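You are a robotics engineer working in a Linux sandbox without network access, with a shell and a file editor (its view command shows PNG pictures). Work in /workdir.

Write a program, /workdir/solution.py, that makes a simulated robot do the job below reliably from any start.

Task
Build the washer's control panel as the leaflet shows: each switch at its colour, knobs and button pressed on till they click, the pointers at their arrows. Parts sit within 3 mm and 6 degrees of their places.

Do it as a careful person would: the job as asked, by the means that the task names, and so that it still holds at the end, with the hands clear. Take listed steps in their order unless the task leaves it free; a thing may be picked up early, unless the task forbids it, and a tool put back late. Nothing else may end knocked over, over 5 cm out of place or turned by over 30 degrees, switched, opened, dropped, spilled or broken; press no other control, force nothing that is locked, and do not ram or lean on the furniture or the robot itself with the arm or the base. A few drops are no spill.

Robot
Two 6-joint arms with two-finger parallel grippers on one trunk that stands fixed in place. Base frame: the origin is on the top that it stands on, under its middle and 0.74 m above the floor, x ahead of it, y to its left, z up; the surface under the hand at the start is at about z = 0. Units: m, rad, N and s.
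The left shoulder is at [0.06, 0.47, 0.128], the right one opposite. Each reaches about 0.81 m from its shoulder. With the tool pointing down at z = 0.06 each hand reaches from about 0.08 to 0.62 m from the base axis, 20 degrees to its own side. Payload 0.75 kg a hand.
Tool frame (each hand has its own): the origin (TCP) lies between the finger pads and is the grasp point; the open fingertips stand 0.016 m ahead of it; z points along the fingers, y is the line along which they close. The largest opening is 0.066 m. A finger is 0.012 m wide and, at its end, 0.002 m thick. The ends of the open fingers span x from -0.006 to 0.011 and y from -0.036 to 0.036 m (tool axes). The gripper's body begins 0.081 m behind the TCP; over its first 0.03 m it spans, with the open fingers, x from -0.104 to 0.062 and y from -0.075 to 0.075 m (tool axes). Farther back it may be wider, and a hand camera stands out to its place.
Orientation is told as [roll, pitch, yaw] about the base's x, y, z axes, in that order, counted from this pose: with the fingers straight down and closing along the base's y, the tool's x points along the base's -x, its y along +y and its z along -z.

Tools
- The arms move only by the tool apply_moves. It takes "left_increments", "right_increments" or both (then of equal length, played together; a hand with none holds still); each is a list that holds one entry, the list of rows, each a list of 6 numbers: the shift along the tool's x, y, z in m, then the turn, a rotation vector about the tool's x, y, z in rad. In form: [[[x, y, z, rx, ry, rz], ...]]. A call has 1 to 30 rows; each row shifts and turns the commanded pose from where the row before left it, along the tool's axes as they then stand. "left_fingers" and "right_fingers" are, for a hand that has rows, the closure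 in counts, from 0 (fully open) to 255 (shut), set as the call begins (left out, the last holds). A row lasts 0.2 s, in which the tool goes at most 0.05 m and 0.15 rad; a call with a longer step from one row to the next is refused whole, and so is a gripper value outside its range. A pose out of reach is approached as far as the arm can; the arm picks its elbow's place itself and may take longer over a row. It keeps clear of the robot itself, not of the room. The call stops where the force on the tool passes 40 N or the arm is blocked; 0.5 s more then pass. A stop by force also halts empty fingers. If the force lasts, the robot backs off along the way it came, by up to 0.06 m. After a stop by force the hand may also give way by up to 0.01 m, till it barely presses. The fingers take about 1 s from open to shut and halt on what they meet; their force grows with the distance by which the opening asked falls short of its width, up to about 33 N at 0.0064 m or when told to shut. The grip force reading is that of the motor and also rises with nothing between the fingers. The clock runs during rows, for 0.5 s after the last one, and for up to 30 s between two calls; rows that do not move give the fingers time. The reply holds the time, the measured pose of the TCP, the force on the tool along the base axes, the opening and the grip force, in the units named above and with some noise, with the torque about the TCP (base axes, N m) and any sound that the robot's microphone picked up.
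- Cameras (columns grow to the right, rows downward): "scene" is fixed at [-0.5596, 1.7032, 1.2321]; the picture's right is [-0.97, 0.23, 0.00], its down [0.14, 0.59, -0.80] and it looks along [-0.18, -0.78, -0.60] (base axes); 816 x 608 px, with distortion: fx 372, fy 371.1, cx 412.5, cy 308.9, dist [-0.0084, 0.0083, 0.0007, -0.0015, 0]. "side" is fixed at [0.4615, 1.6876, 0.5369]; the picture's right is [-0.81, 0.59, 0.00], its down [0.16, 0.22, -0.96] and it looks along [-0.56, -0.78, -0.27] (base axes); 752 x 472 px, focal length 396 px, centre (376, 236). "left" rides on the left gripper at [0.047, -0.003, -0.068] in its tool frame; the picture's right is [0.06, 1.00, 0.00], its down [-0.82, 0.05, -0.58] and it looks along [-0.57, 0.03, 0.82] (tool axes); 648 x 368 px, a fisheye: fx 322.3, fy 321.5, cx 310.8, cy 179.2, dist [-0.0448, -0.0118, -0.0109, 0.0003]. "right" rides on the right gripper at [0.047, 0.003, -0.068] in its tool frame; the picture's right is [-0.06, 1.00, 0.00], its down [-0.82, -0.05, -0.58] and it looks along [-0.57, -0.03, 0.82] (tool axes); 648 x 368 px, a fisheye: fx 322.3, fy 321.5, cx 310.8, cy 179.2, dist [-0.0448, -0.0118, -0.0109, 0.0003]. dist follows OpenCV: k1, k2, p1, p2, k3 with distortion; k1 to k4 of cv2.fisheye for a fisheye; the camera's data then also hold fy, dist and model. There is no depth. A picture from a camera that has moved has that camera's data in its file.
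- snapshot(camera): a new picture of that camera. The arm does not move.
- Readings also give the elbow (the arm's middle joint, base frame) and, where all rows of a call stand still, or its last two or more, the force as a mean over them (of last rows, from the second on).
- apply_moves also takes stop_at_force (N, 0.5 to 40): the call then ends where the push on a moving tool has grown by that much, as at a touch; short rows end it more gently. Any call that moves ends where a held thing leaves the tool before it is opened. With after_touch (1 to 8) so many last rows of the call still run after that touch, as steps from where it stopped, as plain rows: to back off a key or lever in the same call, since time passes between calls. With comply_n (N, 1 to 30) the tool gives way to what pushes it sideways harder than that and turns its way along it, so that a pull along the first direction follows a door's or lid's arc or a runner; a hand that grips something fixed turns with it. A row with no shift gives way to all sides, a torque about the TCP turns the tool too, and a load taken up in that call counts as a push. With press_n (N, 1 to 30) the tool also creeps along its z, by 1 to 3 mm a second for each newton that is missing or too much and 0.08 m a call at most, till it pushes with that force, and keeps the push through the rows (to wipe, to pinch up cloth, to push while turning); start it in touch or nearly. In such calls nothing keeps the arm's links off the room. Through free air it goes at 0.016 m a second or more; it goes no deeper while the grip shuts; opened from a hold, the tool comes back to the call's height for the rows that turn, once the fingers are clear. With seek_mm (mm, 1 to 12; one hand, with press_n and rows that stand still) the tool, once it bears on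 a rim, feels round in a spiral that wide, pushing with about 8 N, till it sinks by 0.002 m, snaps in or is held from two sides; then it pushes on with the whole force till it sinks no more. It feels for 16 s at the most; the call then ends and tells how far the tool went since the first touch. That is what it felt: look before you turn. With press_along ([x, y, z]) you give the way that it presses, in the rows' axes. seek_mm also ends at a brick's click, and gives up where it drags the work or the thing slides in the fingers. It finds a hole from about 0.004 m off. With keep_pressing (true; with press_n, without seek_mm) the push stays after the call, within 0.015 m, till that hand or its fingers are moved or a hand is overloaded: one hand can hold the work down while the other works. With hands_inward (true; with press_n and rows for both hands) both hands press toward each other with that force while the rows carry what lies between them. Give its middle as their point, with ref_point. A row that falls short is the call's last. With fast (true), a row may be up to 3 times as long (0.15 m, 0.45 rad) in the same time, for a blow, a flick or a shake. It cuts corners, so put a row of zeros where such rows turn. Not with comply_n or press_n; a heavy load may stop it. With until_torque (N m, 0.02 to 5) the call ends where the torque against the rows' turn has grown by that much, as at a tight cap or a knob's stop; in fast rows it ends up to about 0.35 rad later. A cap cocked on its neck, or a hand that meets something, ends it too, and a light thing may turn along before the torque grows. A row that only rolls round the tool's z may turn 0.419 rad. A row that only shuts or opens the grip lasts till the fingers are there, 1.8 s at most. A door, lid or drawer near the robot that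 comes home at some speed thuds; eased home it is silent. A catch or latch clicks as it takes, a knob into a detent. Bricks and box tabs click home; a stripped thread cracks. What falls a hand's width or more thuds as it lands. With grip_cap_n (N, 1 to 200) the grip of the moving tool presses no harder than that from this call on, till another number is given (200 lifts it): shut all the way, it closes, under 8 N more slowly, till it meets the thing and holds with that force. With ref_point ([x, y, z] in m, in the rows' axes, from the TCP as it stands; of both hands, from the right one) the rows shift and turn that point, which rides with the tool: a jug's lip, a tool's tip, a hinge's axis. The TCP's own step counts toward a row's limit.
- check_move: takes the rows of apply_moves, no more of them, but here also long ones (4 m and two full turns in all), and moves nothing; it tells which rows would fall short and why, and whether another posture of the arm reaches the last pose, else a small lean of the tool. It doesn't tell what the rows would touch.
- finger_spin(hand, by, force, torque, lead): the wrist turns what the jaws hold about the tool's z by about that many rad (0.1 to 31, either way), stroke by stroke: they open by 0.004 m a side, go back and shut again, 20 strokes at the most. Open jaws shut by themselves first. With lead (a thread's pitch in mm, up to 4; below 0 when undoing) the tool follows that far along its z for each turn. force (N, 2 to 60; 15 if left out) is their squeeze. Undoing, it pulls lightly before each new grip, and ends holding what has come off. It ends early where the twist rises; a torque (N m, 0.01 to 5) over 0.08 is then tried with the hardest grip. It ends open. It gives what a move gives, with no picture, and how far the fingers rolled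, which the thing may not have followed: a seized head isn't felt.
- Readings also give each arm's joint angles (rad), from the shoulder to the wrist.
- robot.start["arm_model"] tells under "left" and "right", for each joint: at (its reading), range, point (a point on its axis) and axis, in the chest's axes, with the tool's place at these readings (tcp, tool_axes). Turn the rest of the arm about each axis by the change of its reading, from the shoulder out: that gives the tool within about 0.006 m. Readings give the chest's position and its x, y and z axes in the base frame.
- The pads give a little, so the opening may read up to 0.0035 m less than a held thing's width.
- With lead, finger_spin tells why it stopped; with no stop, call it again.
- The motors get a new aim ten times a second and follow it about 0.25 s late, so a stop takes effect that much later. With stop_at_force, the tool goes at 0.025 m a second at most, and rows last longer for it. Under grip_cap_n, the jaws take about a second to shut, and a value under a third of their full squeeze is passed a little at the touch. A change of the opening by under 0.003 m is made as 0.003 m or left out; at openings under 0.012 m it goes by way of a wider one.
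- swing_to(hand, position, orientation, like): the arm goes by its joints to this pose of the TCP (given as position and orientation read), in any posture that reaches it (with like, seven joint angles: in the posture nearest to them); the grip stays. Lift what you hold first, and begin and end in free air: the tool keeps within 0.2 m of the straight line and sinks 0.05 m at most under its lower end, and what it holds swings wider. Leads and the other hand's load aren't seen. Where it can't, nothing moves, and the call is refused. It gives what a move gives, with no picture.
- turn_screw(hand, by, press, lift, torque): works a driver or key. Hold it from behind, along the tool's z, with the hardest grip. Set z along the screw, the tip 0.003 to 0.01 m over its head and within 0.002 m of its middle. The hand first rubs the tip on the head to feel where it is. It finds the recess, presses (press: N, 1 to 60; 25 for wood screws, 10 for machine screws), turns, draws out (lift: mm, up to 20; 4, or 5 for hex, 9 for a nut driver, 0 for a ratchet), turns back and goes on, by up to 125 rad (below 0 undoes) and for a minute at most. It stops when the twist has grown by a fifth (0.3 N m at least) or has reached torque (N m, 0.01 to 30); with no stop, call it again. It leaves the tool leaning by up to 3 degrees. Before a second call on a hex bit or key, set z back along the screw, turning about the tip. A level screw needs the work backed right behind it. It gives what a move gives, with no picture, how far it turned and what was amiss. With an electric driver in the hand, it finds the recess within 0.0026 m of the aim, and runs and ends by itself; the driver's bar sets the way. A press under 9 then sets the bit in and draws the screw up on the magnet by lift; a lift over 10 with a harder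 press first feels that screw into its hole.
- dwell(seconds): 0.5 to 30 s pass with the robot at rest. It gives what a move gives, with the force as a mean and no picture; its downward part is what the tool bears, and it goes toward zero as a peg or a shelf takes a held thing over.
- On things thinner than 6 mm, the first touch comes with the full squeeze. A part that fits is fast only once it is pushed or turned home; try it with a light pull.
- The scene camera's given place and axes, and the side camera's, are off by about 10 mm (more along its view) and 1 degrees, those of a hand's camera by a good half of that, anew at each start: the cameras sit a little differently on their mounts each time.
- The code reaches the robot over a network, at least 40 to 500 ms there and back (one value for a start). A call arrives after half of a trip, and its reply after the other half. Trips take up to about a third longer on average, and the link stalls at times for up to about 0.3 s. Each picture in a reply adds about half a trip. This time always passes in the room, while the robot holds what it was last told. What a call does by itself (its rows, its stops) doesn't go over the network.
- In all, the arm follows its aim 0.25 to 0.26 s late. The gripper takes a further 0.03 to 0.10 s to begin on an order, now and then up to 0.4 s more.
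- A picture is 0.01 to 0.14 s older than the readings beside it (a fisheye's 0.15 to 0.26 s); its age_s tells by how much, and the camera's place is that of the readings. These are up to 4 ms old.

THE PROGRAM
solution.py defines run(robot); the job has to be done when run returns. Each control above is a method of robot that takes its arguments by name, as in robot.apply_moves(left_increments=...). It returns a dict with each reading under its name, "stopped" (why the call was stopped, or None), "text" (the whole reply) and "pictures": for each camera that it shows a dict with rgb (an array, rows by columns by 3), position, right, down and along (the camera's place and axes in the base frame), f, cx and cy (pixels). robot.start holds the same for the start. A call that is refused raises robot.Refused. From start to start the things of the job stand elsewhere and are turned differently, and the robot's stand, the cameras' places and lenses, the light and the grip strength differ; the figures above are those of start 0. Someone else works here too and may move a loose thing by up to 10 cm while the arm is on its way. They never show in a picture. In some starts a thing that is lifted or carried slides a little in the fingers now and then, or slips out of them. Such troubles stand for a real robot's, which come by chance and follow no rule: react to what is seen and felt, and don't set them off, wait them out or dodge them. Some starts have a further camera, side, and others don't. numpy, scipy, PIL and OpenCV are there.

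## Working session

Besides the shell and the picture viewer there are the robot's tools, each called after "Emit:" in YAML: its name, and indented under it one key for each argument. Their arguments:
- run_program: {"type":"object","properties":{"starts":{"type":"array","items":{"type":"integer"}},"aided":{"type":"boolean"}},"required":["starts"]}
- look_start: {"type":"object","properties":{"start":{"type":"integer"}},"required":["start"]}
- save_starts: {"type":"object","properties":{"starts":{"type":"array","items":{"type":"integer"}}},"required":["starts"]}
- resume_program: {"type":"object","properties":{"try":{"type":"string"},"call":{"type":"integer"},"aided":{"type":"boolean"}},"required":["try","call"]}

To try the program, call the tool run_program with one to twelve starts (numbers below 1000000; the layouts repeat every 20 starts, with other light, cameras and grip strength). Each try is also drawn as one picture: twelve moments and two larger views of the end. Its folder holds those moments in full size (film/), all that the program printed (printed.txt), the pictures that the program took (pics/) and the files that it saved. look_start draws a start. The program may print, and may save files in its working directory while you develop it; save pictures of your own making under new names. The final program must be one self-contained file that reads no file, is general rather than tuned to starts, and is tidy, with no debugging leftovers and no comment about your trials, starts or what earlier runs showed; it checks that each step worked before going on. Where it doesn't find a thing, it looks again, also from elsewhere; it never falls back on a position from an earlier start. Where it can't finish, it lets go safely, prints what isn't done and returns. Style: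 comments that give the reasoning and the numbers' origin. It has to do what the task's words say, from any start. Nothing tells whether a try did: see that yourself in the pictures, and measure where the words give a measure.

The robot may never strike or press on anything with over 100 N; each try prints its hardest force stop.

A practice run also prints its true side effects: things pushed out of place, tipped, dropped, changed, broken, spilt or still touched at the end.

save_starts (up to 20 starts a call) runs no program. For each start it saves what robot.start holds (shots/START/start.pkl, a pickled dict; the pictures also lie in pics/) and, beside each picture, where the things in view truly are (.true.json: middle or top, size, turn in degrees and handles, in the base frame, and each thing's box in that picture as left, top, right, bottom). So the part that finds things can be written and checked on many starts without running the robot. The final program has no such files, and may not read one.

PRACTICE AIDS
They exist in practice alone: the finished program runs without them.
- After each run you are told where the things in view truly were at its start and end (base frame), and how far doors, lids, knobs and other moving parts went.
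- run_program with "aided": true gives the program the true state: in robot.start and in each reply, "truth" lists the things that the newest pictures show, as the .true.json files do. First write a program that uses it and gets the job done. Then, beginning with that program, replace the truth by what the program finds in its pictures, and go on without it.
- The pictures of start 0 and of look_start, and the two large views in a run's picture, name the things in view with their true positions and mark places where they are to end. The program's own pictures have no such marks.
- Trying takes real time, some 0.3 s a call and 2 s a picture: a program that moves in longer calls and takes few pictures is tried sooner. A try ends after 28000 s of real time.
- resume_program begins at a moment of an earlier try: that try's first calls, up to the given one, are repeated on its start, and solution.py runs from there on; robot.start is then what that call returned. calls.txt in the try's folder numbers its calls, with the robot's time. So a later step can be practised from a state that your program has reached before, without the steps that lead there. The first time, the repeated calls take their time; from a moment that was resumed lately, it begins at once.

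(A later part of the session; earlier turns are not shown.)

Emit:
run_program:
  starts: [0]
  aided: true

```text
start 0: the program ran to its end; ended at 51 s after 40 calls; force stops 0; side effects: none; picture: runs/002_start0/film.png
truly, at the start (base frame, m): panel chassis middle [0.234, 0.089, 0.021], turned -87.0 degrees; blue switch middle [0.39, 0.447, 0.026], turned -83.0 degrees; red switch middle [0.334, 0.395, 0.026], turned 27.0 degrees; black switch middle [0.388, 0.326, 0.026], turned -87.0 degrees; yellow switch middle [0.22, 0.364, 0.026], turned -4.0 degrees; green switch middle [0.297, 0.314, 0.026], turned -122.0 degrees; printed fascia middle [0.39, -0.3, 0.025], turned 165.0 degrees; small knob middle [0.229, -0.193, 0.014], turned 173.0 degrees; small knob middle [0.253, -0.138, 0.014], turned -132.0 degrees; large knob middle [0.308, -0.17, 0.014], turned -77.0 degrees; small knob middle [0.361, -0.179, 0.014], turned 86.0 degrees; start button middle [0.42, -0.174, 0.012], turned -92.0 degrees; beige knob tray middle [0.306, -0.215, 0.007], turned -92.0 degrees; panel leaflet middle [0.592, 0.09, 0.133], turned -90.0 degrees; beige switch tray middle [0.324, 0.387, 0.006], turned -91.0 degrees
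truly, at the end (base frame, m): panel chassis middle [0.234, 0.089, 0.021], turned -87.0 degrees; blue switch middle [0.39, 0.447, 0.026], turned -83.0 degrees; red switch middle [0.334, 0.395, 0.026], turned 27.0 degrees; black switch middle [0.388, 0.326, 0.026], turned -87.0 degrees; yellow switch middle [0.22, 0.364, 0.026], turned -4.0 degrees; green switch middle [0.297, 0.314, 0.026], turned -122.0 degrees; printed fascia middle [0.39, -0.3, 0.025], turned 165.0 degrees; small knob middle [0.229, -0.193, 0.014], turned 173.0 degrees; small knob middle [0.253, -0.138, 0.014], turned -132.0 degrees; large knob middle [0.308, -0.17, 0.014], turned -77.0 degrees; small knob middle [0.361, -0.179, 0.014], turned 86.0 degrees; start button middle [0.42, -0.174, 0.012], turned -92.0 degrees; beige knob tray middle [0.306, -0.215, 0.007], turned -92.0 degrees; beige switch tray middle [0.324, 0.387, 0.006], turned -91.0 degrees; panel leaflet middle [0.592, 0.09, 0.133], turned -90.0 degrees
0751] [ 0.6 25.9  0.1] [8.8, -9.6, -2.2] None [] 1.72 [0.752, 0.173, 0.0, 1.953, 0.302, 1.372, 0.637]
snap 9 left ['stopped', 'text', 'taken', 'truth', 'pictures'] ['left'] 1.48
go left [0.24 0.   0.08] [0, 25, 0] -> [0.2424, 0.0541, 0.0824] [-0.3 24.3 -0.1] [-7.7, 13.7, -1.4] None [] 1.96 [1.004, 0.543, 0.0, 1.332, 0.358, 1.506, 0.934]
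snap 10 left ['stopped', 'text', 'taken', 'truth', 'pictures'] ['left'] 1.9
go left [0.23 0.09 0.08] [0, 0, 0] -> [0.2307, 0.1436, 0.0741] [0.9 0.2 0. ] [7.3, -12.3, -1.2] None [] 2.05 [1.091, 0.161, 0.0, 1.899, -0.003, 1.098, 1.091]
snap 11 left ['stopped', 'text', 'taken', 'truth', 'pictures'] ['left'] 1.34
go left [0.23 0.09 0.08] [0, 0, -90] -> [0.2305, 0.1434, 0.0741] [ -0.2   0.6 -90.2] [2.4, -4.2, -3.3] None [] 3.56 [1.091, 0.157, 0.0, 1.902, -0.003, 1.093, -0.483]
snap 12 left ['stopped', 'text', 'taken', 'truth', 'pictures'] ['left'] 1.93
go left [0.33 0.38 0.1 ] [0, 0, 0] -> [0.3272, 0.4315, 0.0968] [-0.7  0.7 -0.5] [-3.7, -0.5, -5.4] None [] 3.38 [0.134, -0.178, 0.0, 2.225, 0.016, 1.107, 0.117]
snap 13 left ['stopped', 'text', 'taken', 'truth', 'pictures'] ['left'] 1.38
go left [0.297 0.314 0.08 ] [0, 0, 0] -> [0.2971, 0.366, 0.0786] [-0.4  0.7 -0.1] [9.5, -3.5, -0.3] None [] 1.32 [0.403, -0.182, 0.0, 2.299, 0.014, 1.035, 0.394]
snap 14 left ['stopped', 'text', 'taken', 'truth', 'pictures'] ['left'] 1.77
go right [ 0.38 -0.3   0.15] [0, 20, 0] -> [0.3784, -0.2996, 0.1524] [ 0.8 19.8  0.3] [-11.3, -4.5, -2.4] None [] 1.84 [0.41, 0.237, 0.0, 1.553, 0.148, 1.665, 0.398]
snap 15 right ['stopped', 'text', 'taken', 'truth', 'pictures'] ['right'] 1.42
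go right [ 0.38 -0.3   0.15] [0, 20, 70] -> [0.3813, -0.2992, 0.1427] [ 1.3 20.5 69.9] [12.8, 7.0, 0.3] None [] 2.92 [0.592, 0.246, 0.0, 1.578, -0.19, 1.625, -0.606]
snap 16 right ['stopped', 'text', 'taken', 'truth', 'pictures'] ['right'] 1.95
go right [ 0.38 -0.3   0.08] [0, 0, 70] -> [0.3788, -0.2992, 0.0727] [ 1.   0.5 69.8] [11.1, 6.9, -1.0] None [] 1.38 [0.487, 0.145, 0.0, 1.927, 0.009, 1.089, -0.737]
snap 17 right ['stopped', 'text', 'taken', 'truth', 'pictures'] ['right'] 1.48
go right [ 0.31 -0.17  0.06] [0, 0, 0] -> [0.3115, -0.17, 0.0641] [ 0.7 -0.6  0.2] [-1.8, -1.8, 3.1] None [] 2.71 [0.873, 0.225, 0.0, 1.845, 0.0, 1.058, 0.869]
snap 18 right ['stopped', 'text', 'taken', 'truth', 'pictures'] ['right'] 1.97
snap 19 side ['stopped', 'text', 'taken', 'truth', 'pictures'] ['side'] 0.94
snap 20 scene ['stopped', 'text', 'taken', 'truth', 'pictures'] ['scene'] 1.37
```

```bash
cd /workdir; ls -R runs/002_start0 | head -80; cat runs/002_start0/printed.txt; head -20 runs/002_start0/calls.txt
```

```text
runs/002_start0:
calls.txt
film
film.png
log.pkl
pics
printed.txt
solution.py

runs/002_start0/film:
00_0s.png
01_7s.png
02_14s.png
03_19s.png
04_26s.png
05_33s.png
06_33s.png
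07_39s.png
08_45s.png
09_50s.png
10_51s.png
11_51s.png

runs/002_start0/pics:
000_left.json
000_left.png
000_right.json
000_right.png
000_scene.json
000_scene.png
000_side.json
000_side.png
002_right.json
002_right.png
004_left.json
004_left.png
007_left.json
007_left.png
009_left.json
009_left.png
011_left.json
011_left.png
014_left.json
014_left.png
016_left.json
016_left.png
019_left.json
019_left.png
021_left.json
021_left.png
023_left.json
023_left.png
026_left.json
026_left.png
028_left.json
028_left.png
031_left.json
031_left.png
033_left.json
033_left.png
036_left.json
036_left.png
038_right.json
038_right.png
041_right.json
041_right.png
043_right.json
043_right.png
046_right.json
046_right.png
047_side.json
047_side.png
048_scene.json
048_scene.png
['Refused', 'start']
go right [ 0.3  -0.28  0.2 ] [0, 0, 0] -> [0.3015, -0.2779, 0.1958] [-0.4  0.8 -0.1] [8.6, 8.4, 3.7] None [] 2.3 [0.668, -0.148, 0.0, 1.847, 0.003, 1.459, 0.67]
time_s: 2.3
left_position: [0.328, 0.1337, 0.2172]
left_orientation: [0.009, 0.007, 0.0]
left_wrist_force: [-0.2, -1.6, 1.4]
left_mean force: [1.17, -1.74, 1.05]
left_torque: [0.17, 0.04, 0.0]
left_gripper_width: 0.066
left_gripper_force: 0.1
left_joint angles: [0.897, 0.253, 0.0, 1.274, 0.002, 1.627, 0.897]
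left_elbow: [0.143, 0.366, 0.404]
right_position: [0.3015, -0.2779, 0.1958]
right_orientation: [-0.007, 0.014, -0.002]
right_wrist_force: [8.6, 8.4, 3.7]
right_mean force: [8.19, 7.9, 2.72]
right_torque: [-0.19, 0.12, -0.03]
right_gripper_width: 0.066
right_gripper_force: 0.0
right_joint angles: [0.668, -0.148, 0.0, 1.847, 0.003, 1.459, 0.67]
right_elbow: [0.0712, -0.4609, 0.4342]
right joints allow a turn about the tool's z of: [2.269, -3.665]
chest position: [0.0001, -0.0001, 0.1281]
chest axes: [[1.0, 0.0, 0.0], [0.0, 1.0, 0.0], [0.0, 0.0, 1.0]]
snap 0 right ['stopped', 'text', 'taken', 'truth', 'pictures'] ['right'] 1.71
go left [0.42 0.09 0.25] [0, -25, 0] -> [0.4182, 0.0935, 0.2536] [ -0.4 -25.    0.2] [-9.6, 14.7, -7.4] None [] 1.99 [0.941, 0.391, 0.0, 1.005, -0.346, 1.478, 0.929]
snap 1 left ['stopped', 'text', 'taken', 'truth', 'pictures'] ['left'] 1.48
go left [0.46 0.2  0.25] [0, -25, 0] -> [0.4615, 0.1968, 0.2396] [  0.8 -23.7  -0.1] [12.7, -11.6, 5.4] None [] 2.02 [0.709, 0.22, 0.0, 1.302, -0.284, 1.316, 0.74]
snap 2 left ['stopped', 'text', 'taken', 'truth', 'pictures'] ['left'] 2.18
go left [0.46 0.   0.25] [0, -25, 0] -> [0.4599, 0.054, 0.2518] [  0.  -24.7   0.2] [-5.3, 10.3, -3.5] None [] 2.1 [0.92, 0.803, 0.0, 0.284, -0.347, 1.772, 0.805]
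snap 3 left ['stopped', 'text', 'taken', 'truth', 'pictures'] ['left'] 1.56
go left [0.45 0.   0.15] [0, -15, 0] -> [0.4507, 0.0507, 0.136] [  1.3 -14.   -0.7] [15.3, -18.6, 4.6] None [] 2.15 [0.89, 0.733, 0.0, 0.777, -0.202, 1.494, 0.881]
snap 4 left ['stopped', 'text', 'taken', 'truth', 'pictures'] ['left'] 1.37
go left [0.45 0.2  0.15] [0, -15, 0] -> [0.4492, 0.2509, 0.1403] [  0.4 -13.7  -0.1] [12.2, -9.7, 1.7] None [] 2.45 [0.572, 0.195, 0.0, 1.632, -0.15, 1.121, 0.623]
snap 5 left ['stopped', 'text', 'taken', 'truth', 'pictures'] ['left'] 1.98
go left [0.25 0.09 0.2 ] [0, 0, 0] -> [0.2503, 0.144, 0.1896] [ 1.4  0.3 -0.1] [0.1, 0.3, -7.0] None [] 2.59 [1.047, 0.082, 0.0, 1.599, -0.007, 1.485, 1.045]
snap 6 left ['stopped', 'text', 'taken', 'truth', 'pictures'] ['left'] 1.42
go left [0.25 0.09 0.2 ] [0, 25, 0] -> [0.2486, 0.1442, 0.2018] [-0.2 24.6 -0.1] [-9.4, 10.6, -5.3] None [] 1.82 [0.874, 0.223, 0.0, 1.426, 0.333, 1.765, 0.892]
snap 7 left ['stopped', 'text', 'taken', 'truth', 'pictures'] ['left'] 1.95
go left [0.24 0.09 0.1 ] [0, 25, 0] -> [0.2416, 0.1438, 0.1064] [-0.6 24.4 -0.2] [1.6, -1.6, 5.7] None [] 1.99 [0.888, 0.279, 0.0, 1.674, 0.335, 1.466, 0.805]
snap 8 left ['stopped', 'text', 'taken', 'truth', 'pictures'] ['left'] 1.49
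go left [0.24 0.17 0.08] [0, 25, 0] -> [0.2391, 0.2226, 0.0751] [ 0.6 25.9  0.1] [8.8, -9.6, -2.2] None [] 1.72 [0.752, 0.173, 0.0, 1.953, 0.302, 1.372, 0.637]
snap 9 left ['stopped', 'text', 'taken', 'truth', 'pictures'] ['left'] 1.48
go left [0.24 0.   0.08] [0, 25, 0] -> [0.2424, 0.0541, 0.0824] [-0.3 24.3 -0.1] [-7.7, 13.7, -1.4] None [] 1.96 [1.004, 0.543, 0.0, 1.332, 0.358, 1.506, 0.934]
snap 10 left ['stopped', 'text', 'taken', 'truth', 'pictures'] ['left'] 1.9
go left [0.23 0.09 0.08] [0, 0, 0] -> [0.2307, 0.1436, 0.0741] [0.9 0.2 0. ] [7.3, -12.3, -1.2] None [] 2.05 [1.091, 0.161, 0.0, 1.899, -0.003, 1.098, 1.091]
snap 11 left ['stopped', 'text', 'taken', 'truth', 'pictures'] ['left'] 1.34
go left [0.23 0.09 0.08] [0, 0, -90] -> [0.2305, 0.1434, 0.0741] [ -0.2   0.6 -90.2] [2.4, -4.2, -3.3] None [] 3.56 [1.091, 0.157, 0.0, 1.902, -0.003, 1.093, -0.483]
snap 12 left ['stopped', 'text', 'taken', 'truth', 'pictures'] ['left'] 1.93
go left [0.33 0.38 0.1 ] [0, 0, 0] -> [0.3272, 0.4315, 0.0968] [-0.7  0.7 -0.5] [-3.7, -0.5, -5.4] None [] 3.38 [0.134, -0.178, 0.0, 2.225, 0.016, 1.107, 0.117]
snap 13 left ['stopped', 'text', 'taken', 'truth', 'pictures'] ['left'] 1.38
go left [0.297 0.314 0.08 ] [0, 0, 0] -> [0.2971, 0.366, 0.0786] [-0.4  0.7 -0.1] [9.5, -3.5, -0.3] None [] 1.32 [0.403, -0.182, 0.0, 2.299, 0.014, 1.035, 0.394]
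snap 14 left ['stopped', 'text', 'taken', 'truth', 'pictures'] ['left'] 1.77
go right [ 0.38 -0.3   0.15] [0, 20, 0] -> [0.3784, -0.2996, 0.1524] [ 0.8 19.8  0.3] [-11.3, -4.5, -2.4] None [] 1.84 [0.41, 0.237, 0.0, 1.553, 0.148, 1.665, 0.398]
snap 15 right ['stopped', 'text', 'taken', 'truth', 'pictures'] ['right'] 1.42
go right [ 0.38 -0.3   0.15] [0, 20, 70] -> [0.3813, -0.2992, 0.1427] [ 1.3 20.5 69.9] [12.8, 7.0, 0.3] None [] 2.92 [0.592, 0.246, 0.0, 1.578, -0.19, 1.625, -0.606]
snap 16 right ['stopped', 'text', 'taken', 'truth', 'pictures'] ['right'] 1.95
go right [ 0.38 -0.3   0.08] [0, 0, 70] -> [0.3788, -0.2992, 0.0727] [ 1.   0.5 69.8] [11.1, 6.9, -1.0] None [] 1.38 [0.487, 0.145, 0.0, 1.927, 0.009, 1.089, -0.737]
snap 17 right ['stopped', 'text', 'taken', 'truth', 'pictures'] ['right'] 1.48
go right [ 0.31 -0.17  0.06] [0, 0, 0] -> [0.3115, -0.17, 0.0641] [ 0.7 -0.6  0.2] [-1.8, -1.8, 3.1] None [] 2.71 [0.873, 0.225, 0.0, 1.845, 0.0, 1.058, 0.869]
snap 18 right ['stopped', 'text', 'taken', 'truth', 'pictures'] ['right'] 1.97
snap 19 side ['stopped', 'text', 'taken', 'truth', 'pictures'] ['side'] 0.94
snap 20 scene ['stopped', 'text', 'taken', 'truth', 'pictures'] ['scene'] 1.37
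1 2.3 s apply_moves
2 2.5 s snapshot
3 4.7 s apply_moves
4 4.8 s snapshot
5 6.8 s apply_moves
6 7.0 s snapshot
7 9.1 s apply_moves
8 9.3 s snapshot
9 11.4 s apply_moves
10 11.6 s snapshot
11 14.2 s apply_moves
12 14.4 s snapshot
13 17.2 s apply_moves
14 17.4 s snapshot
15 19.4 s apply_moves
16 19.6 s snapshot
17 21.6 s apply_moves
18 21.8 s snapshot
19 23.7 s apply_moves
20 23.9 s snapshot
```

View /workdir/runs/002_start0/film.png

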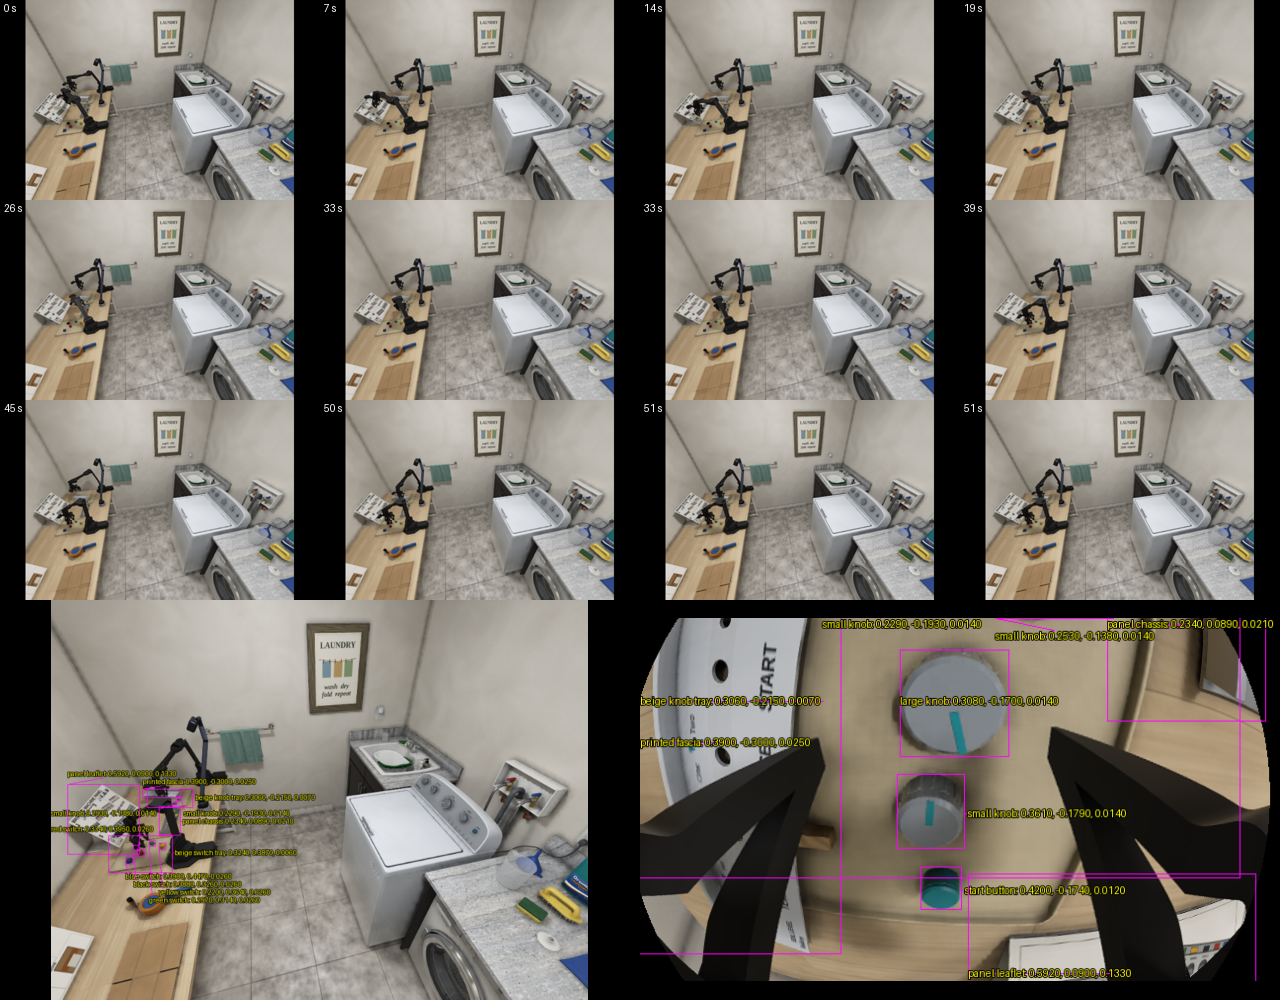

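```bash
cd /workdir; cat > mont.py <<'E'
import cv2,sys,numpy as np
def mont(files,out,cols=2,s=1.0,rot=True):
    ims=[]
    for f in files:
        im=cv2.imread(f) if isinstance(f,str) else f
        if rot: im=im[::-1,::-1]
        im=cv2.resize(im,None,fx=s,fy=s,interpolation=cv2.INTER_CUBIC)
        if isinstance(f,str): cv2.putText(im,f.split('/')[-1][:-4],(3,14),0,0.5,(0,255,255),1)
        ims.append(im)
    while len(ims)%cols: ims.append(np.zeros_like(ims[0]))
    cv2.imwrite(out,np.vstack([np.hstack(ims[i:i+cols]) for i in range(0,len(ims),cols)]))
if __name__=='__main__':
    mont(sys.argv[4:],sys.argv[1],int(sys.argv[2]),float(sys.argv[3]))
E
P=runs/002_start0/pics; python3 mont.py v/a.png 1 2 $P/004_left.png $P/007_left.png;  python3 mont.py v/b.png 1 2 $P/009_left.png $P/011_left.png; python3 mont.py v/c.png 1 2 $P/021_left.png $P/023_left.png;  python3 mont.py v/d.png 1 2 $P/028_left.png $P/031_left.png; python3 mont.py v/e.png 1 2 $P/033_left.png $P/036_left.png; python3 mont.py v/f.png 1 2 $P/041_right.png $P/043_right.png
```

```text
(no output)
```

View /workdir/v/a.png

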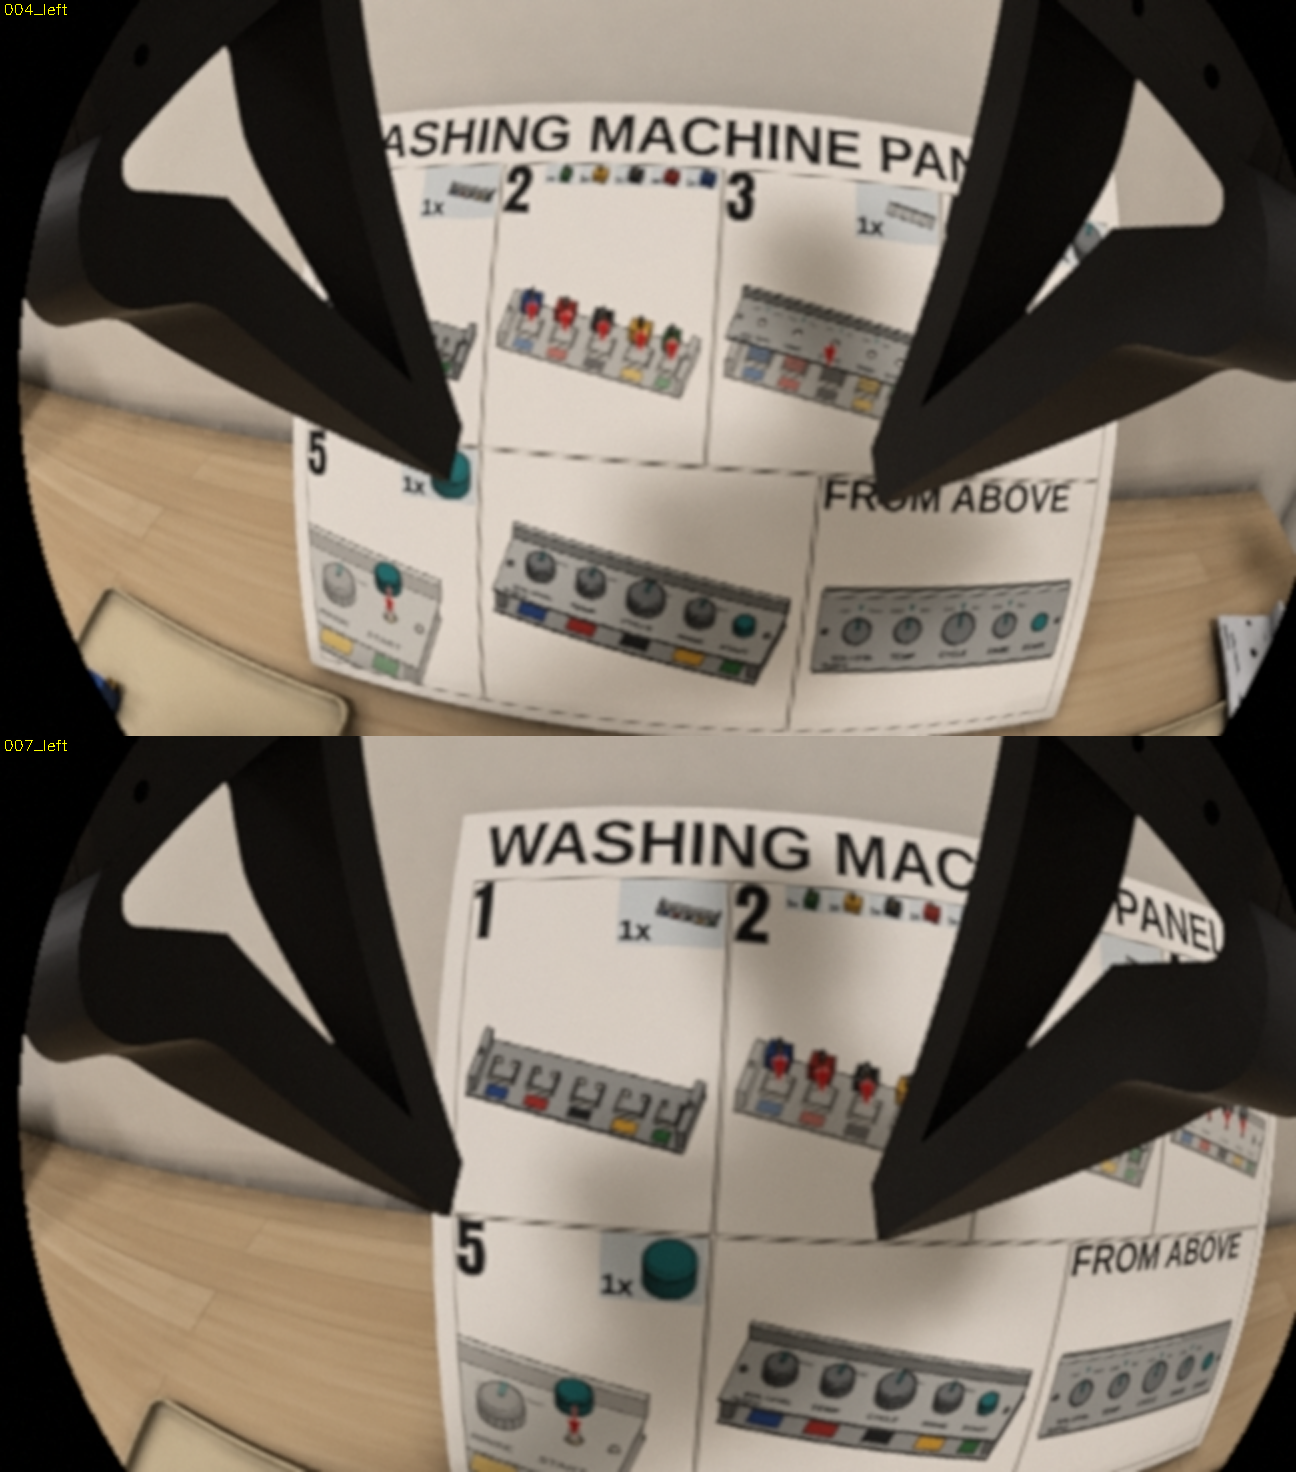

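View /workdir/v/c.png

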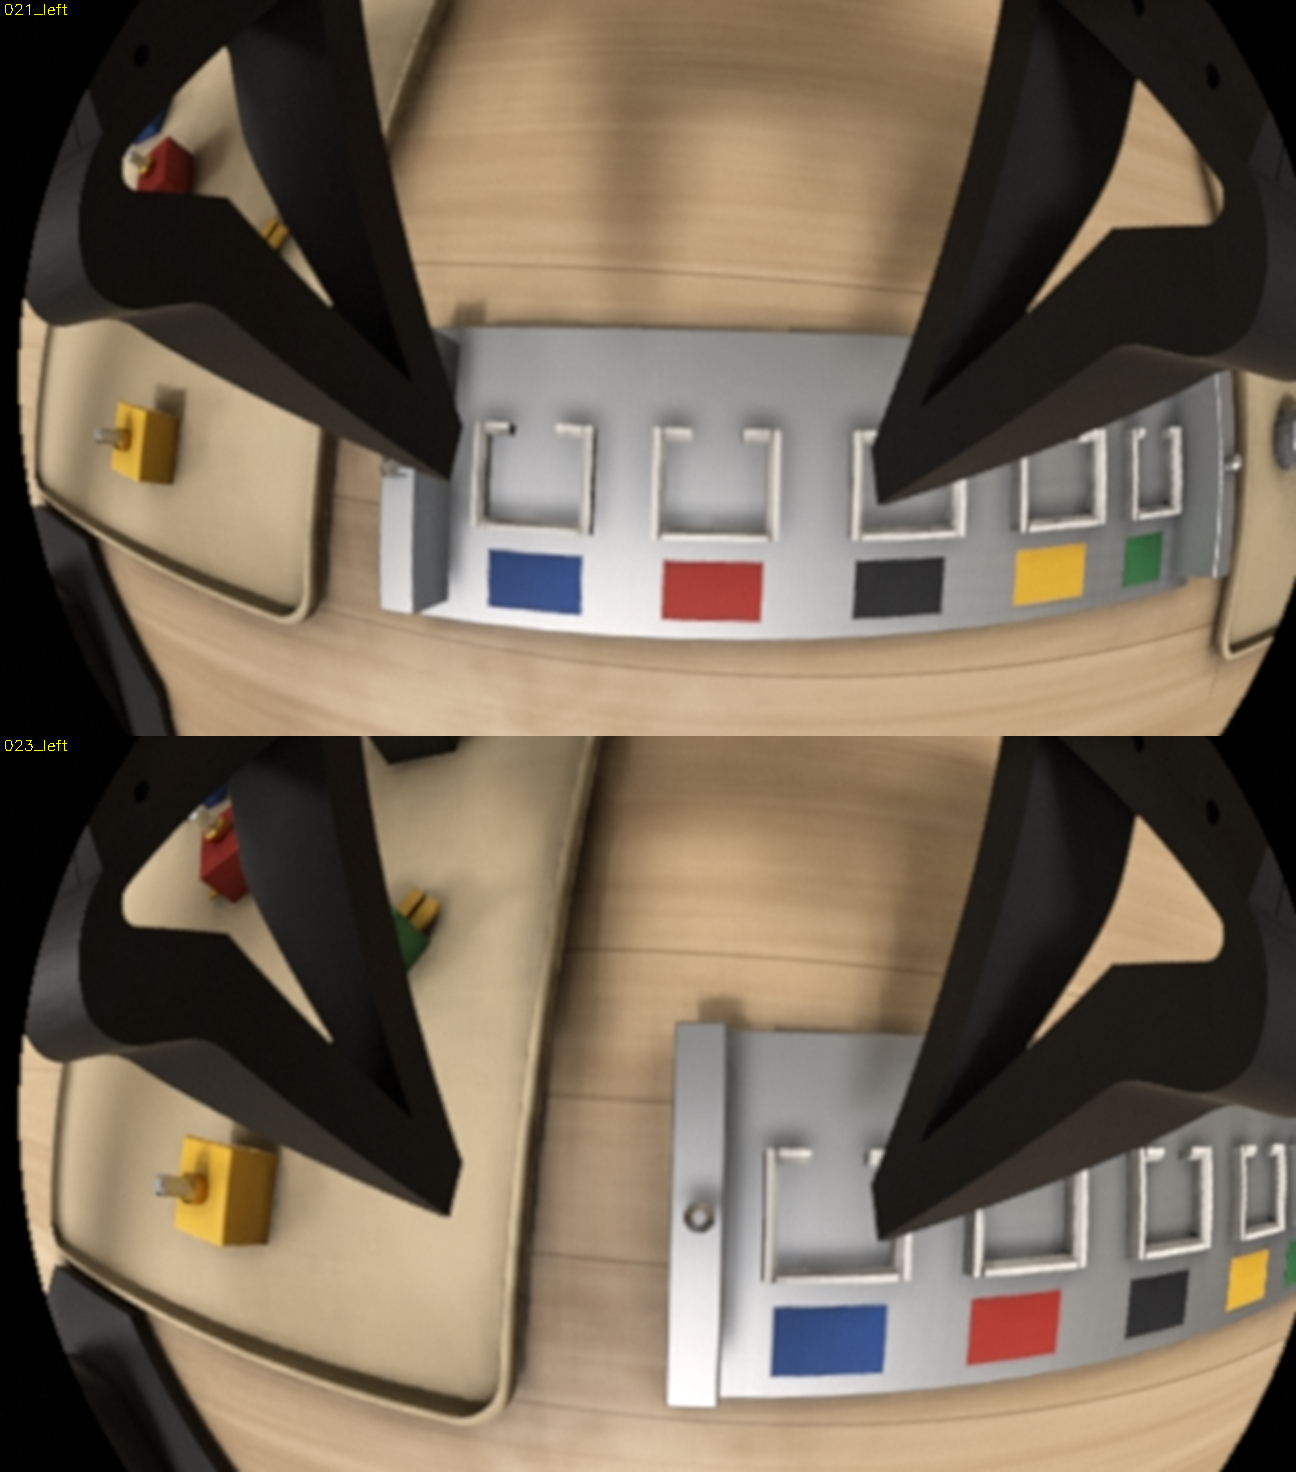

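View /workdir/v/d.png

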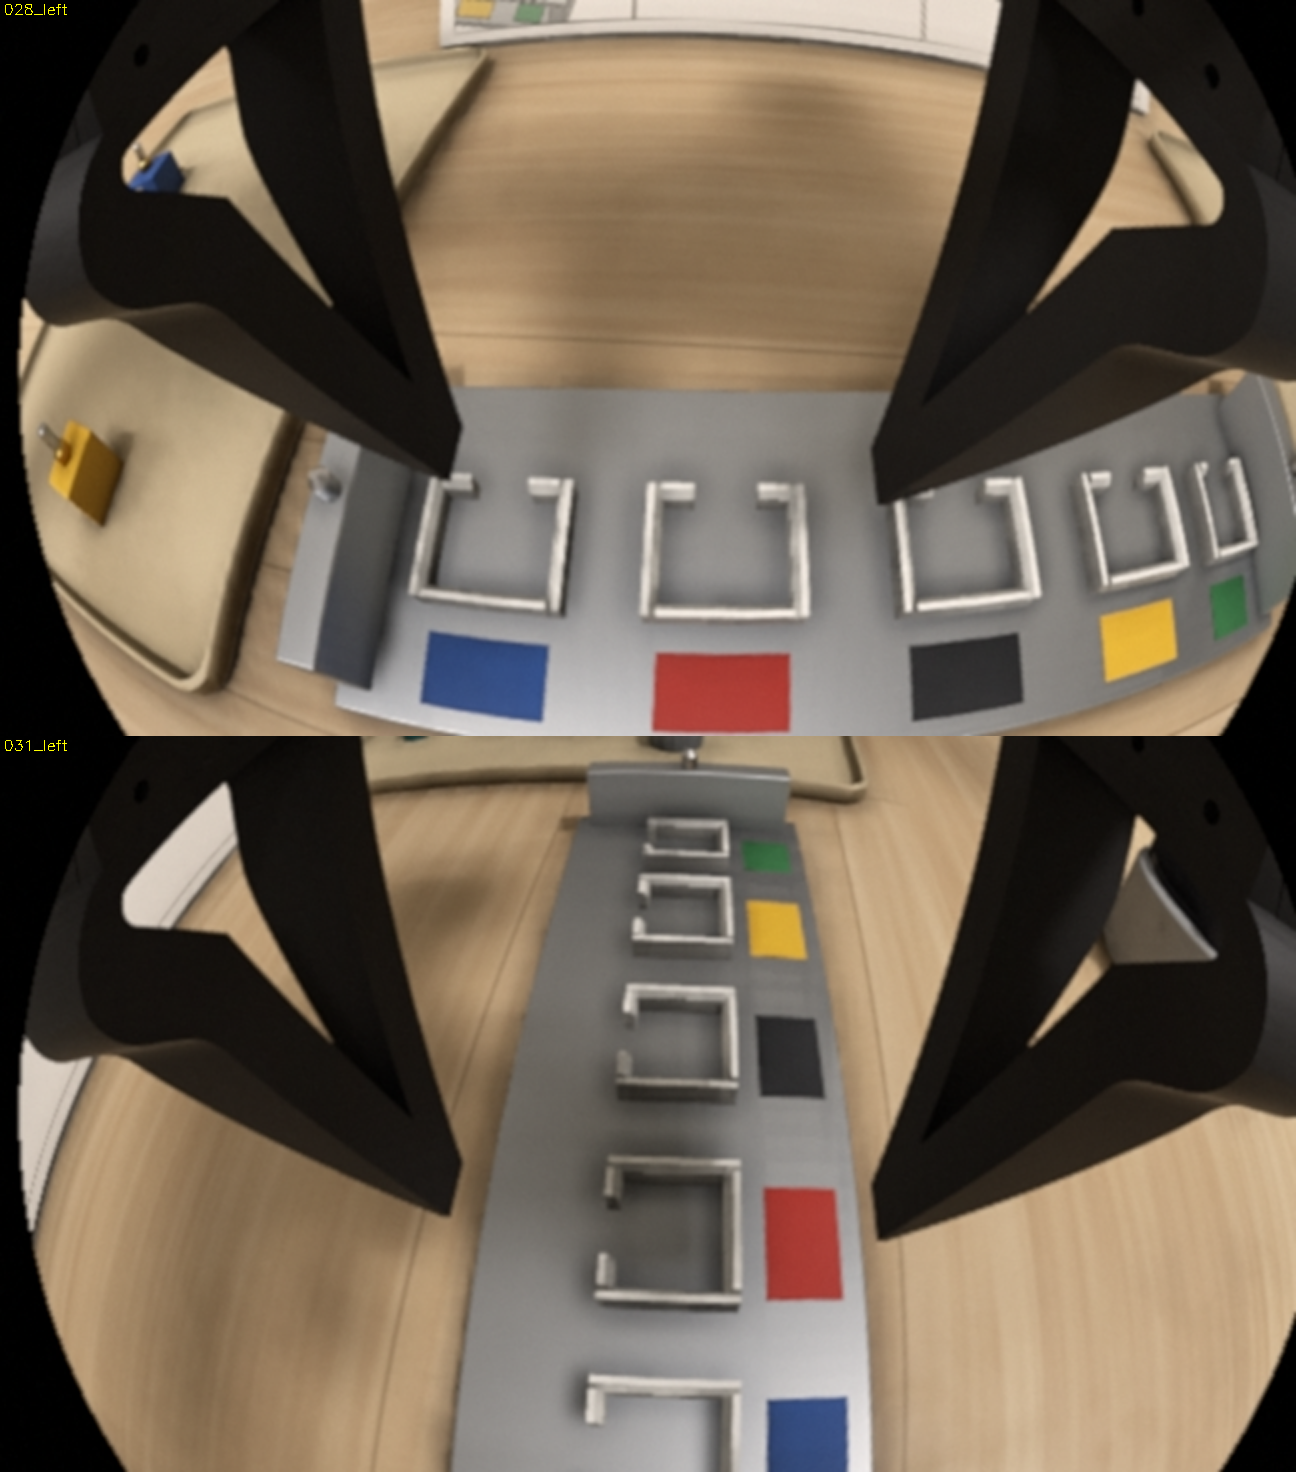

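View /workdir/v/e.png

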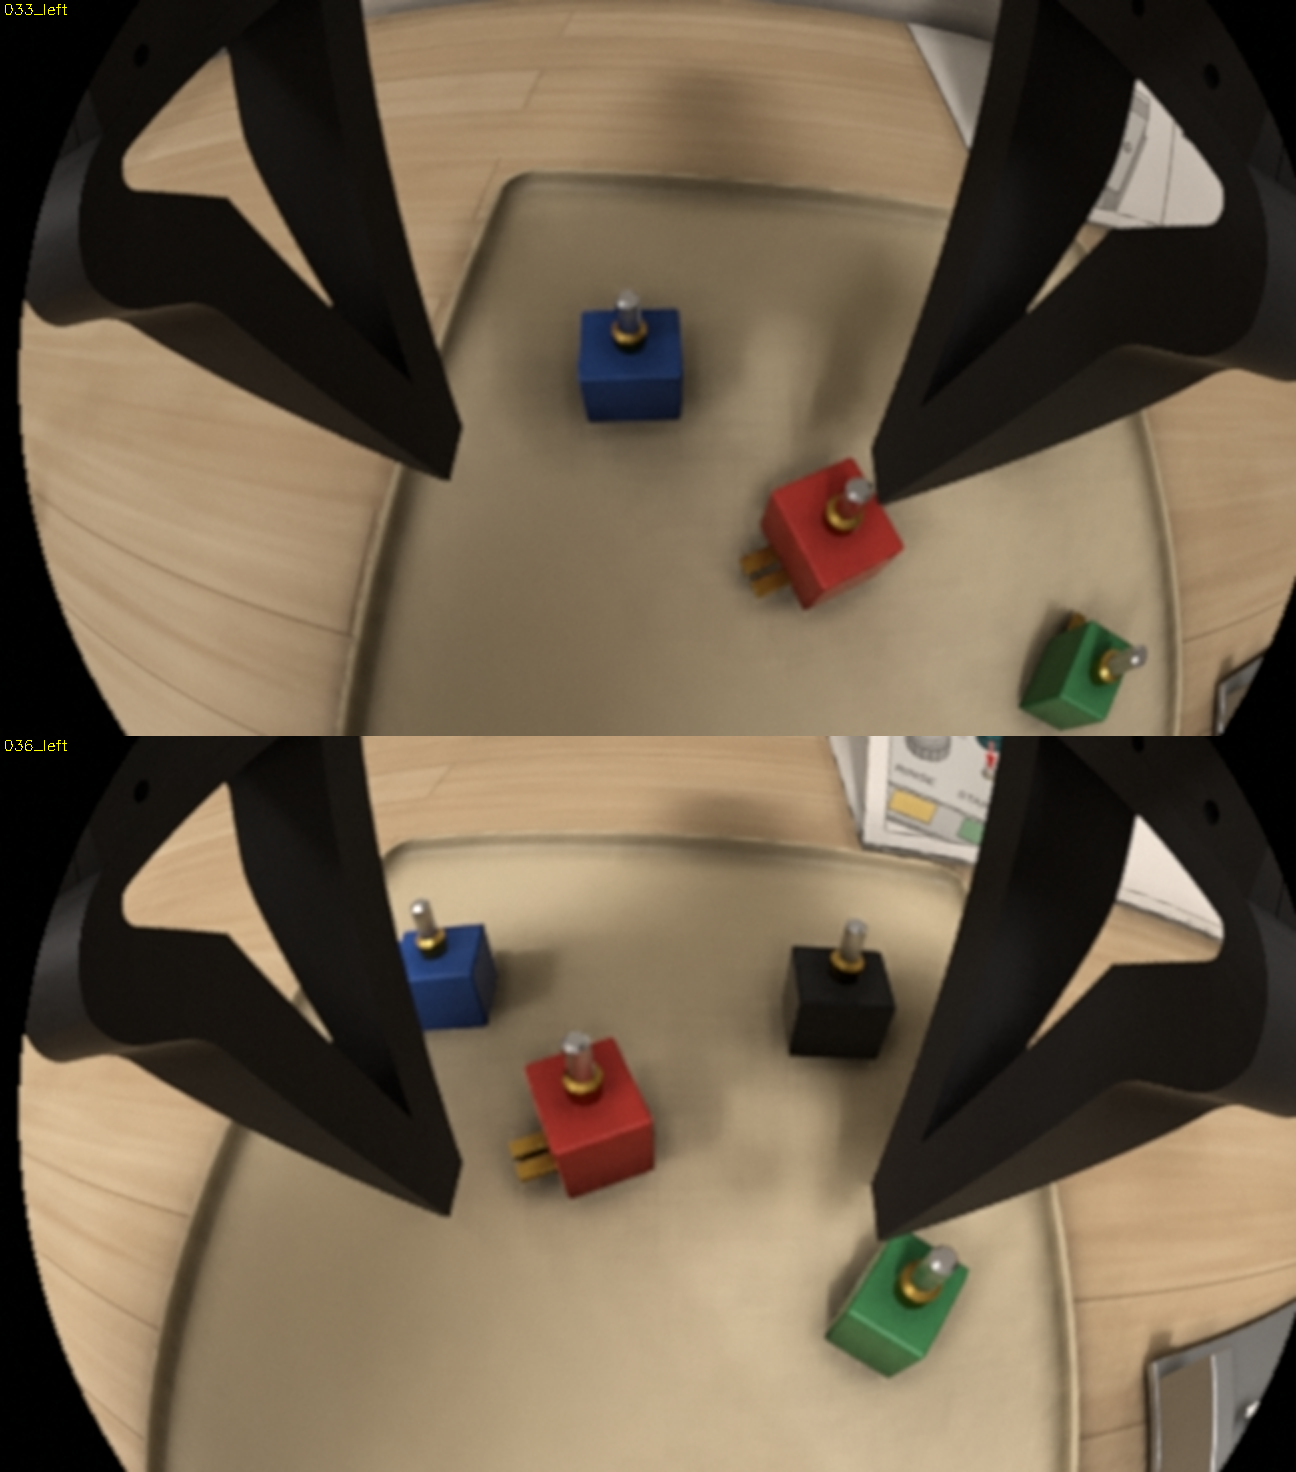

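View /workdir/v/f.png

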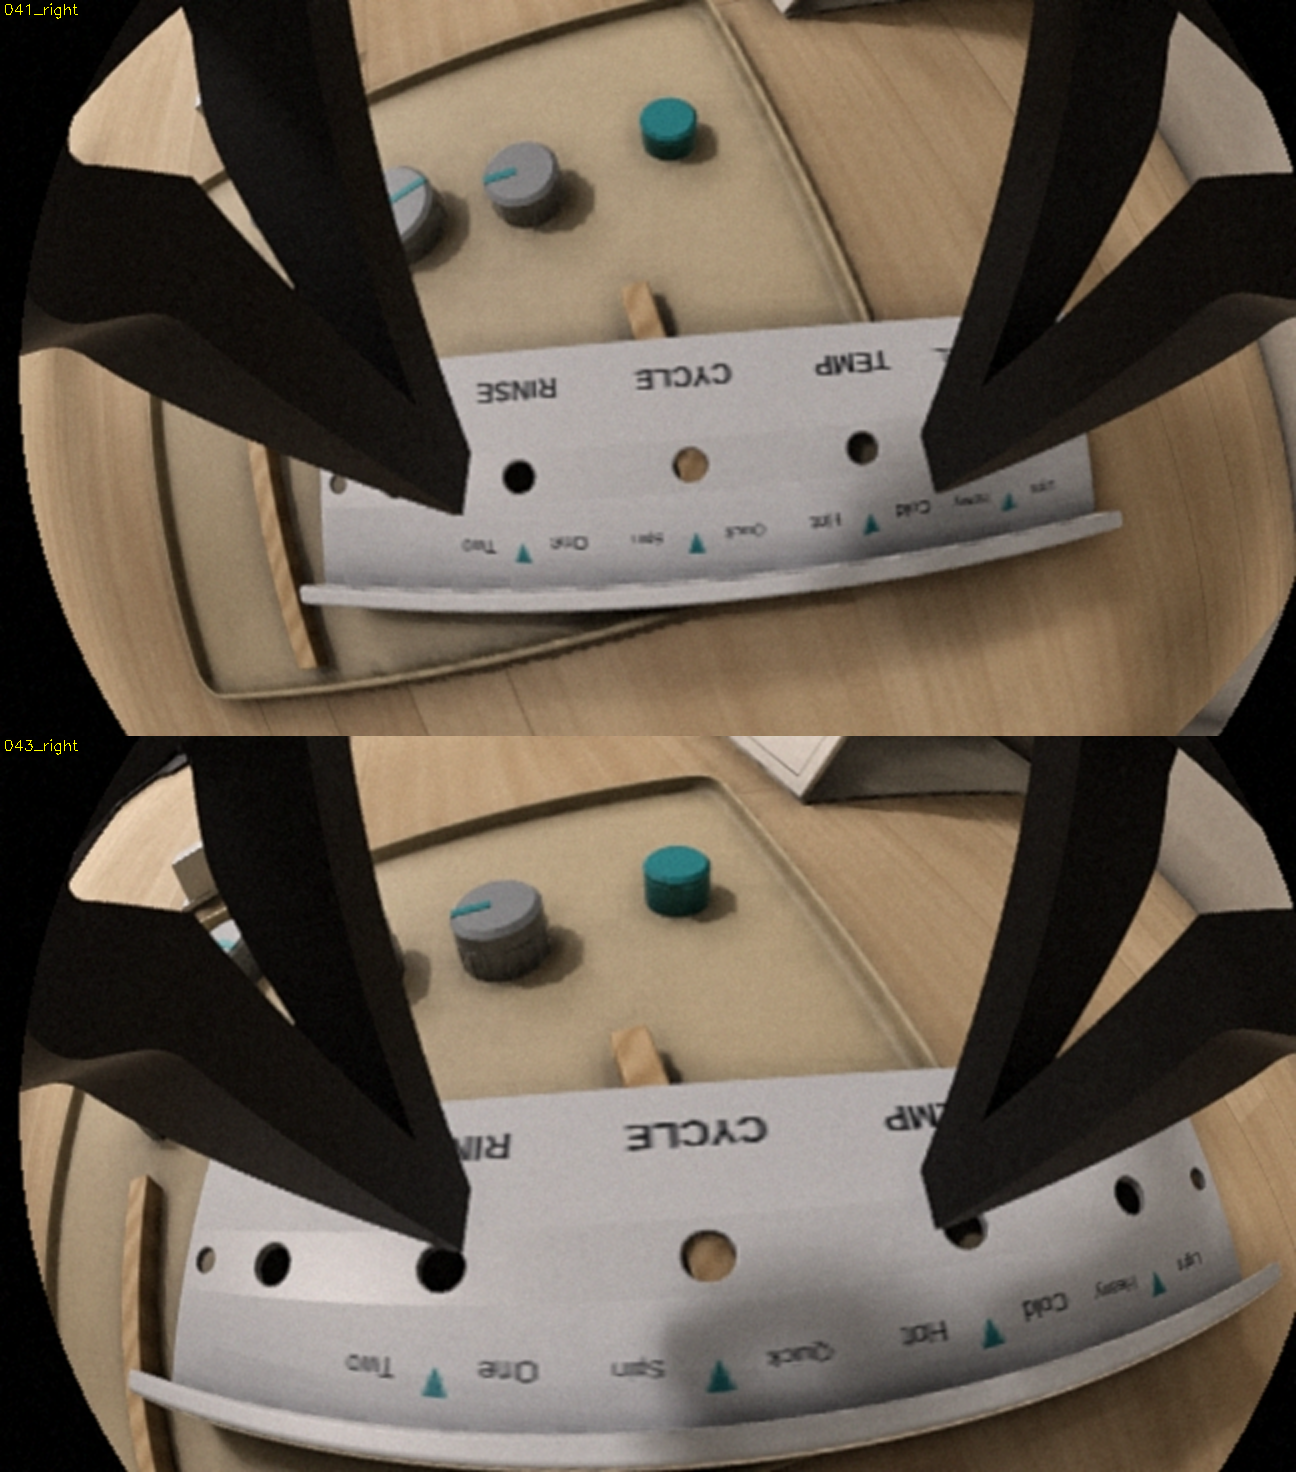

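```bash
cd /workdir; df -h . | tail -1; mkdir -p exp; cat > exp/base.py <<'E'
import numpy as np, pickle, time, cv2
from scipy.spatial.transform import Rotation as Rot
R0=np.diag([-1.,1,-1])
def pose(r,h):
    return np.array(r[h+'_position']), Rot.from_euler('xyz',r[h+'_orientation']).as_matrix()@R0
def ori(rpy): return Rot.from_euler('xyz',np.radians(rpy)).as_matrix()@R0
class Bot:
    def __init__(s,robot):
        s.robot=robot; s.r=robot.start; s.log=[]
        s.cmd={h:pose(s.r,h) for h in('left','right')}
        s.rec('start',{},robot.start)
    def rec(s,name,kw,r,tag=''):
        d={k:v for k,v in r.items() if k!='pictures'}
        d['pictures']={c:{**{k:v for k,v in p.items() if k!='rgb'},'png':cv2.imencode('.png',np.ascontiguousarray(p['rgb']))[1].tobytes()} for c,p in r.get('pictures',{}).items()}
        s.log.append(dict(name=name,kw=kw,r=d,cmd=dict(s.cmd),tag=tag))
    def go(s,h,p,R,still=2,step=0.03,tag='',**kw):
        if np.shape(R)==(3,): R=ori(R)
        p0,Ra=s.cmd[h]; p=np.array(p,float)
        rv=Rot.from_matrix(Ra.T@R).as_rotvec()
        n=int(max(1,np.ceil(np.linalg.norm(p-p0)/step),np.ceil(np.linalg.norm(rv)/0.12)))
        rows=[];Rc=Ra
        for i in range(n):
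            rows.append(list(Rc.T@(p-p0)/n)+list(rv/n)); Rc=Rc@Rot.from_rotvec(rv/n).as_matrix()
        rows+= [[0]*6]*still
        for i in range(0,len(rows),30):
            s.r=s.robot.apply_moves(**{h+'_increments':[[[float(x) for x in r] for r in rows[i:i+30]]]},**kw)
        s.cmd[h]=(p,R); s.rec('move',dict(h=h,**kw),s.r,tag)
        if s.r['stopped']: print('stopped',s.r['stopped'])
    def snap(s,c,tag=''):
        r=s.robot.snapshot(camera=c); s.rec('snap',dict(c=c),r,tag); return r
    def save(s): pickle.dump(s.log,open('log.pkl','wb'))
def thing(r,name): return [t for t in r['truth']['things'] if t['name']==name][0] if isinstance(r['truth'],dict) else [t for t in r['truth'] if t['name']==name][0]
E
cat > exp/e2.py <<'E'
def run(robot):
    b=Bot(robot); t0=time.time()
    print(type(robot.start['truth']))
    c=thing(robot.start,'panel chassis'); cx,cy,_=c['centre']
    b.go('right',[0.3,-0.28,0.2],[0,0,0])
    P=np.array([cx,cy,0.09]); yaw=-40
    b.go('left',P+[0,0,0.05],[0,0,yaw]); b.go('left',P,[0,0,yaw]); b.snap('left')
    for ax in range(3):
        for k,d in enumerate([2,4,6,8,10,12,14,16,14,12,10,8,6,4,2,0,-2,-4,-6,-8,-6,-4,-2,0]):
            b.go('left',P+np.eye(3)[ax]*d*1e-3,[0,0,yaw],tag=f'ax{ax} {d}')
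            if k%4==3: b.snap('left')
    for i in range(3):
        b.r=robot.dwell(seconds=2); b.rec('dwell',{},b.r)
    for ya in (-150,-100,-50,0,50):
        for pit,z in ((0,0.075),(25,0.13),(-20,0.075)):
            b.go('left',[cx,cy,z],[0,pit,ya],tag='view'); b.snap('left','view')
    for f in (60,120,180,255,0):
        b.go('left',[cx,cy,0.1],[0,0,50],still=7,left_fingers=f); b.snap('left',f'fing{f}'); print(f,b.r['left_gripper_width'],b.r['left_gripper_force'])
    b.save(); print('real',time.time()-t0)
E
cat exp/base.py exp/e2.py > solution.py
```

```text
/dev/vda        252G  1.5G   80G   2% /
```

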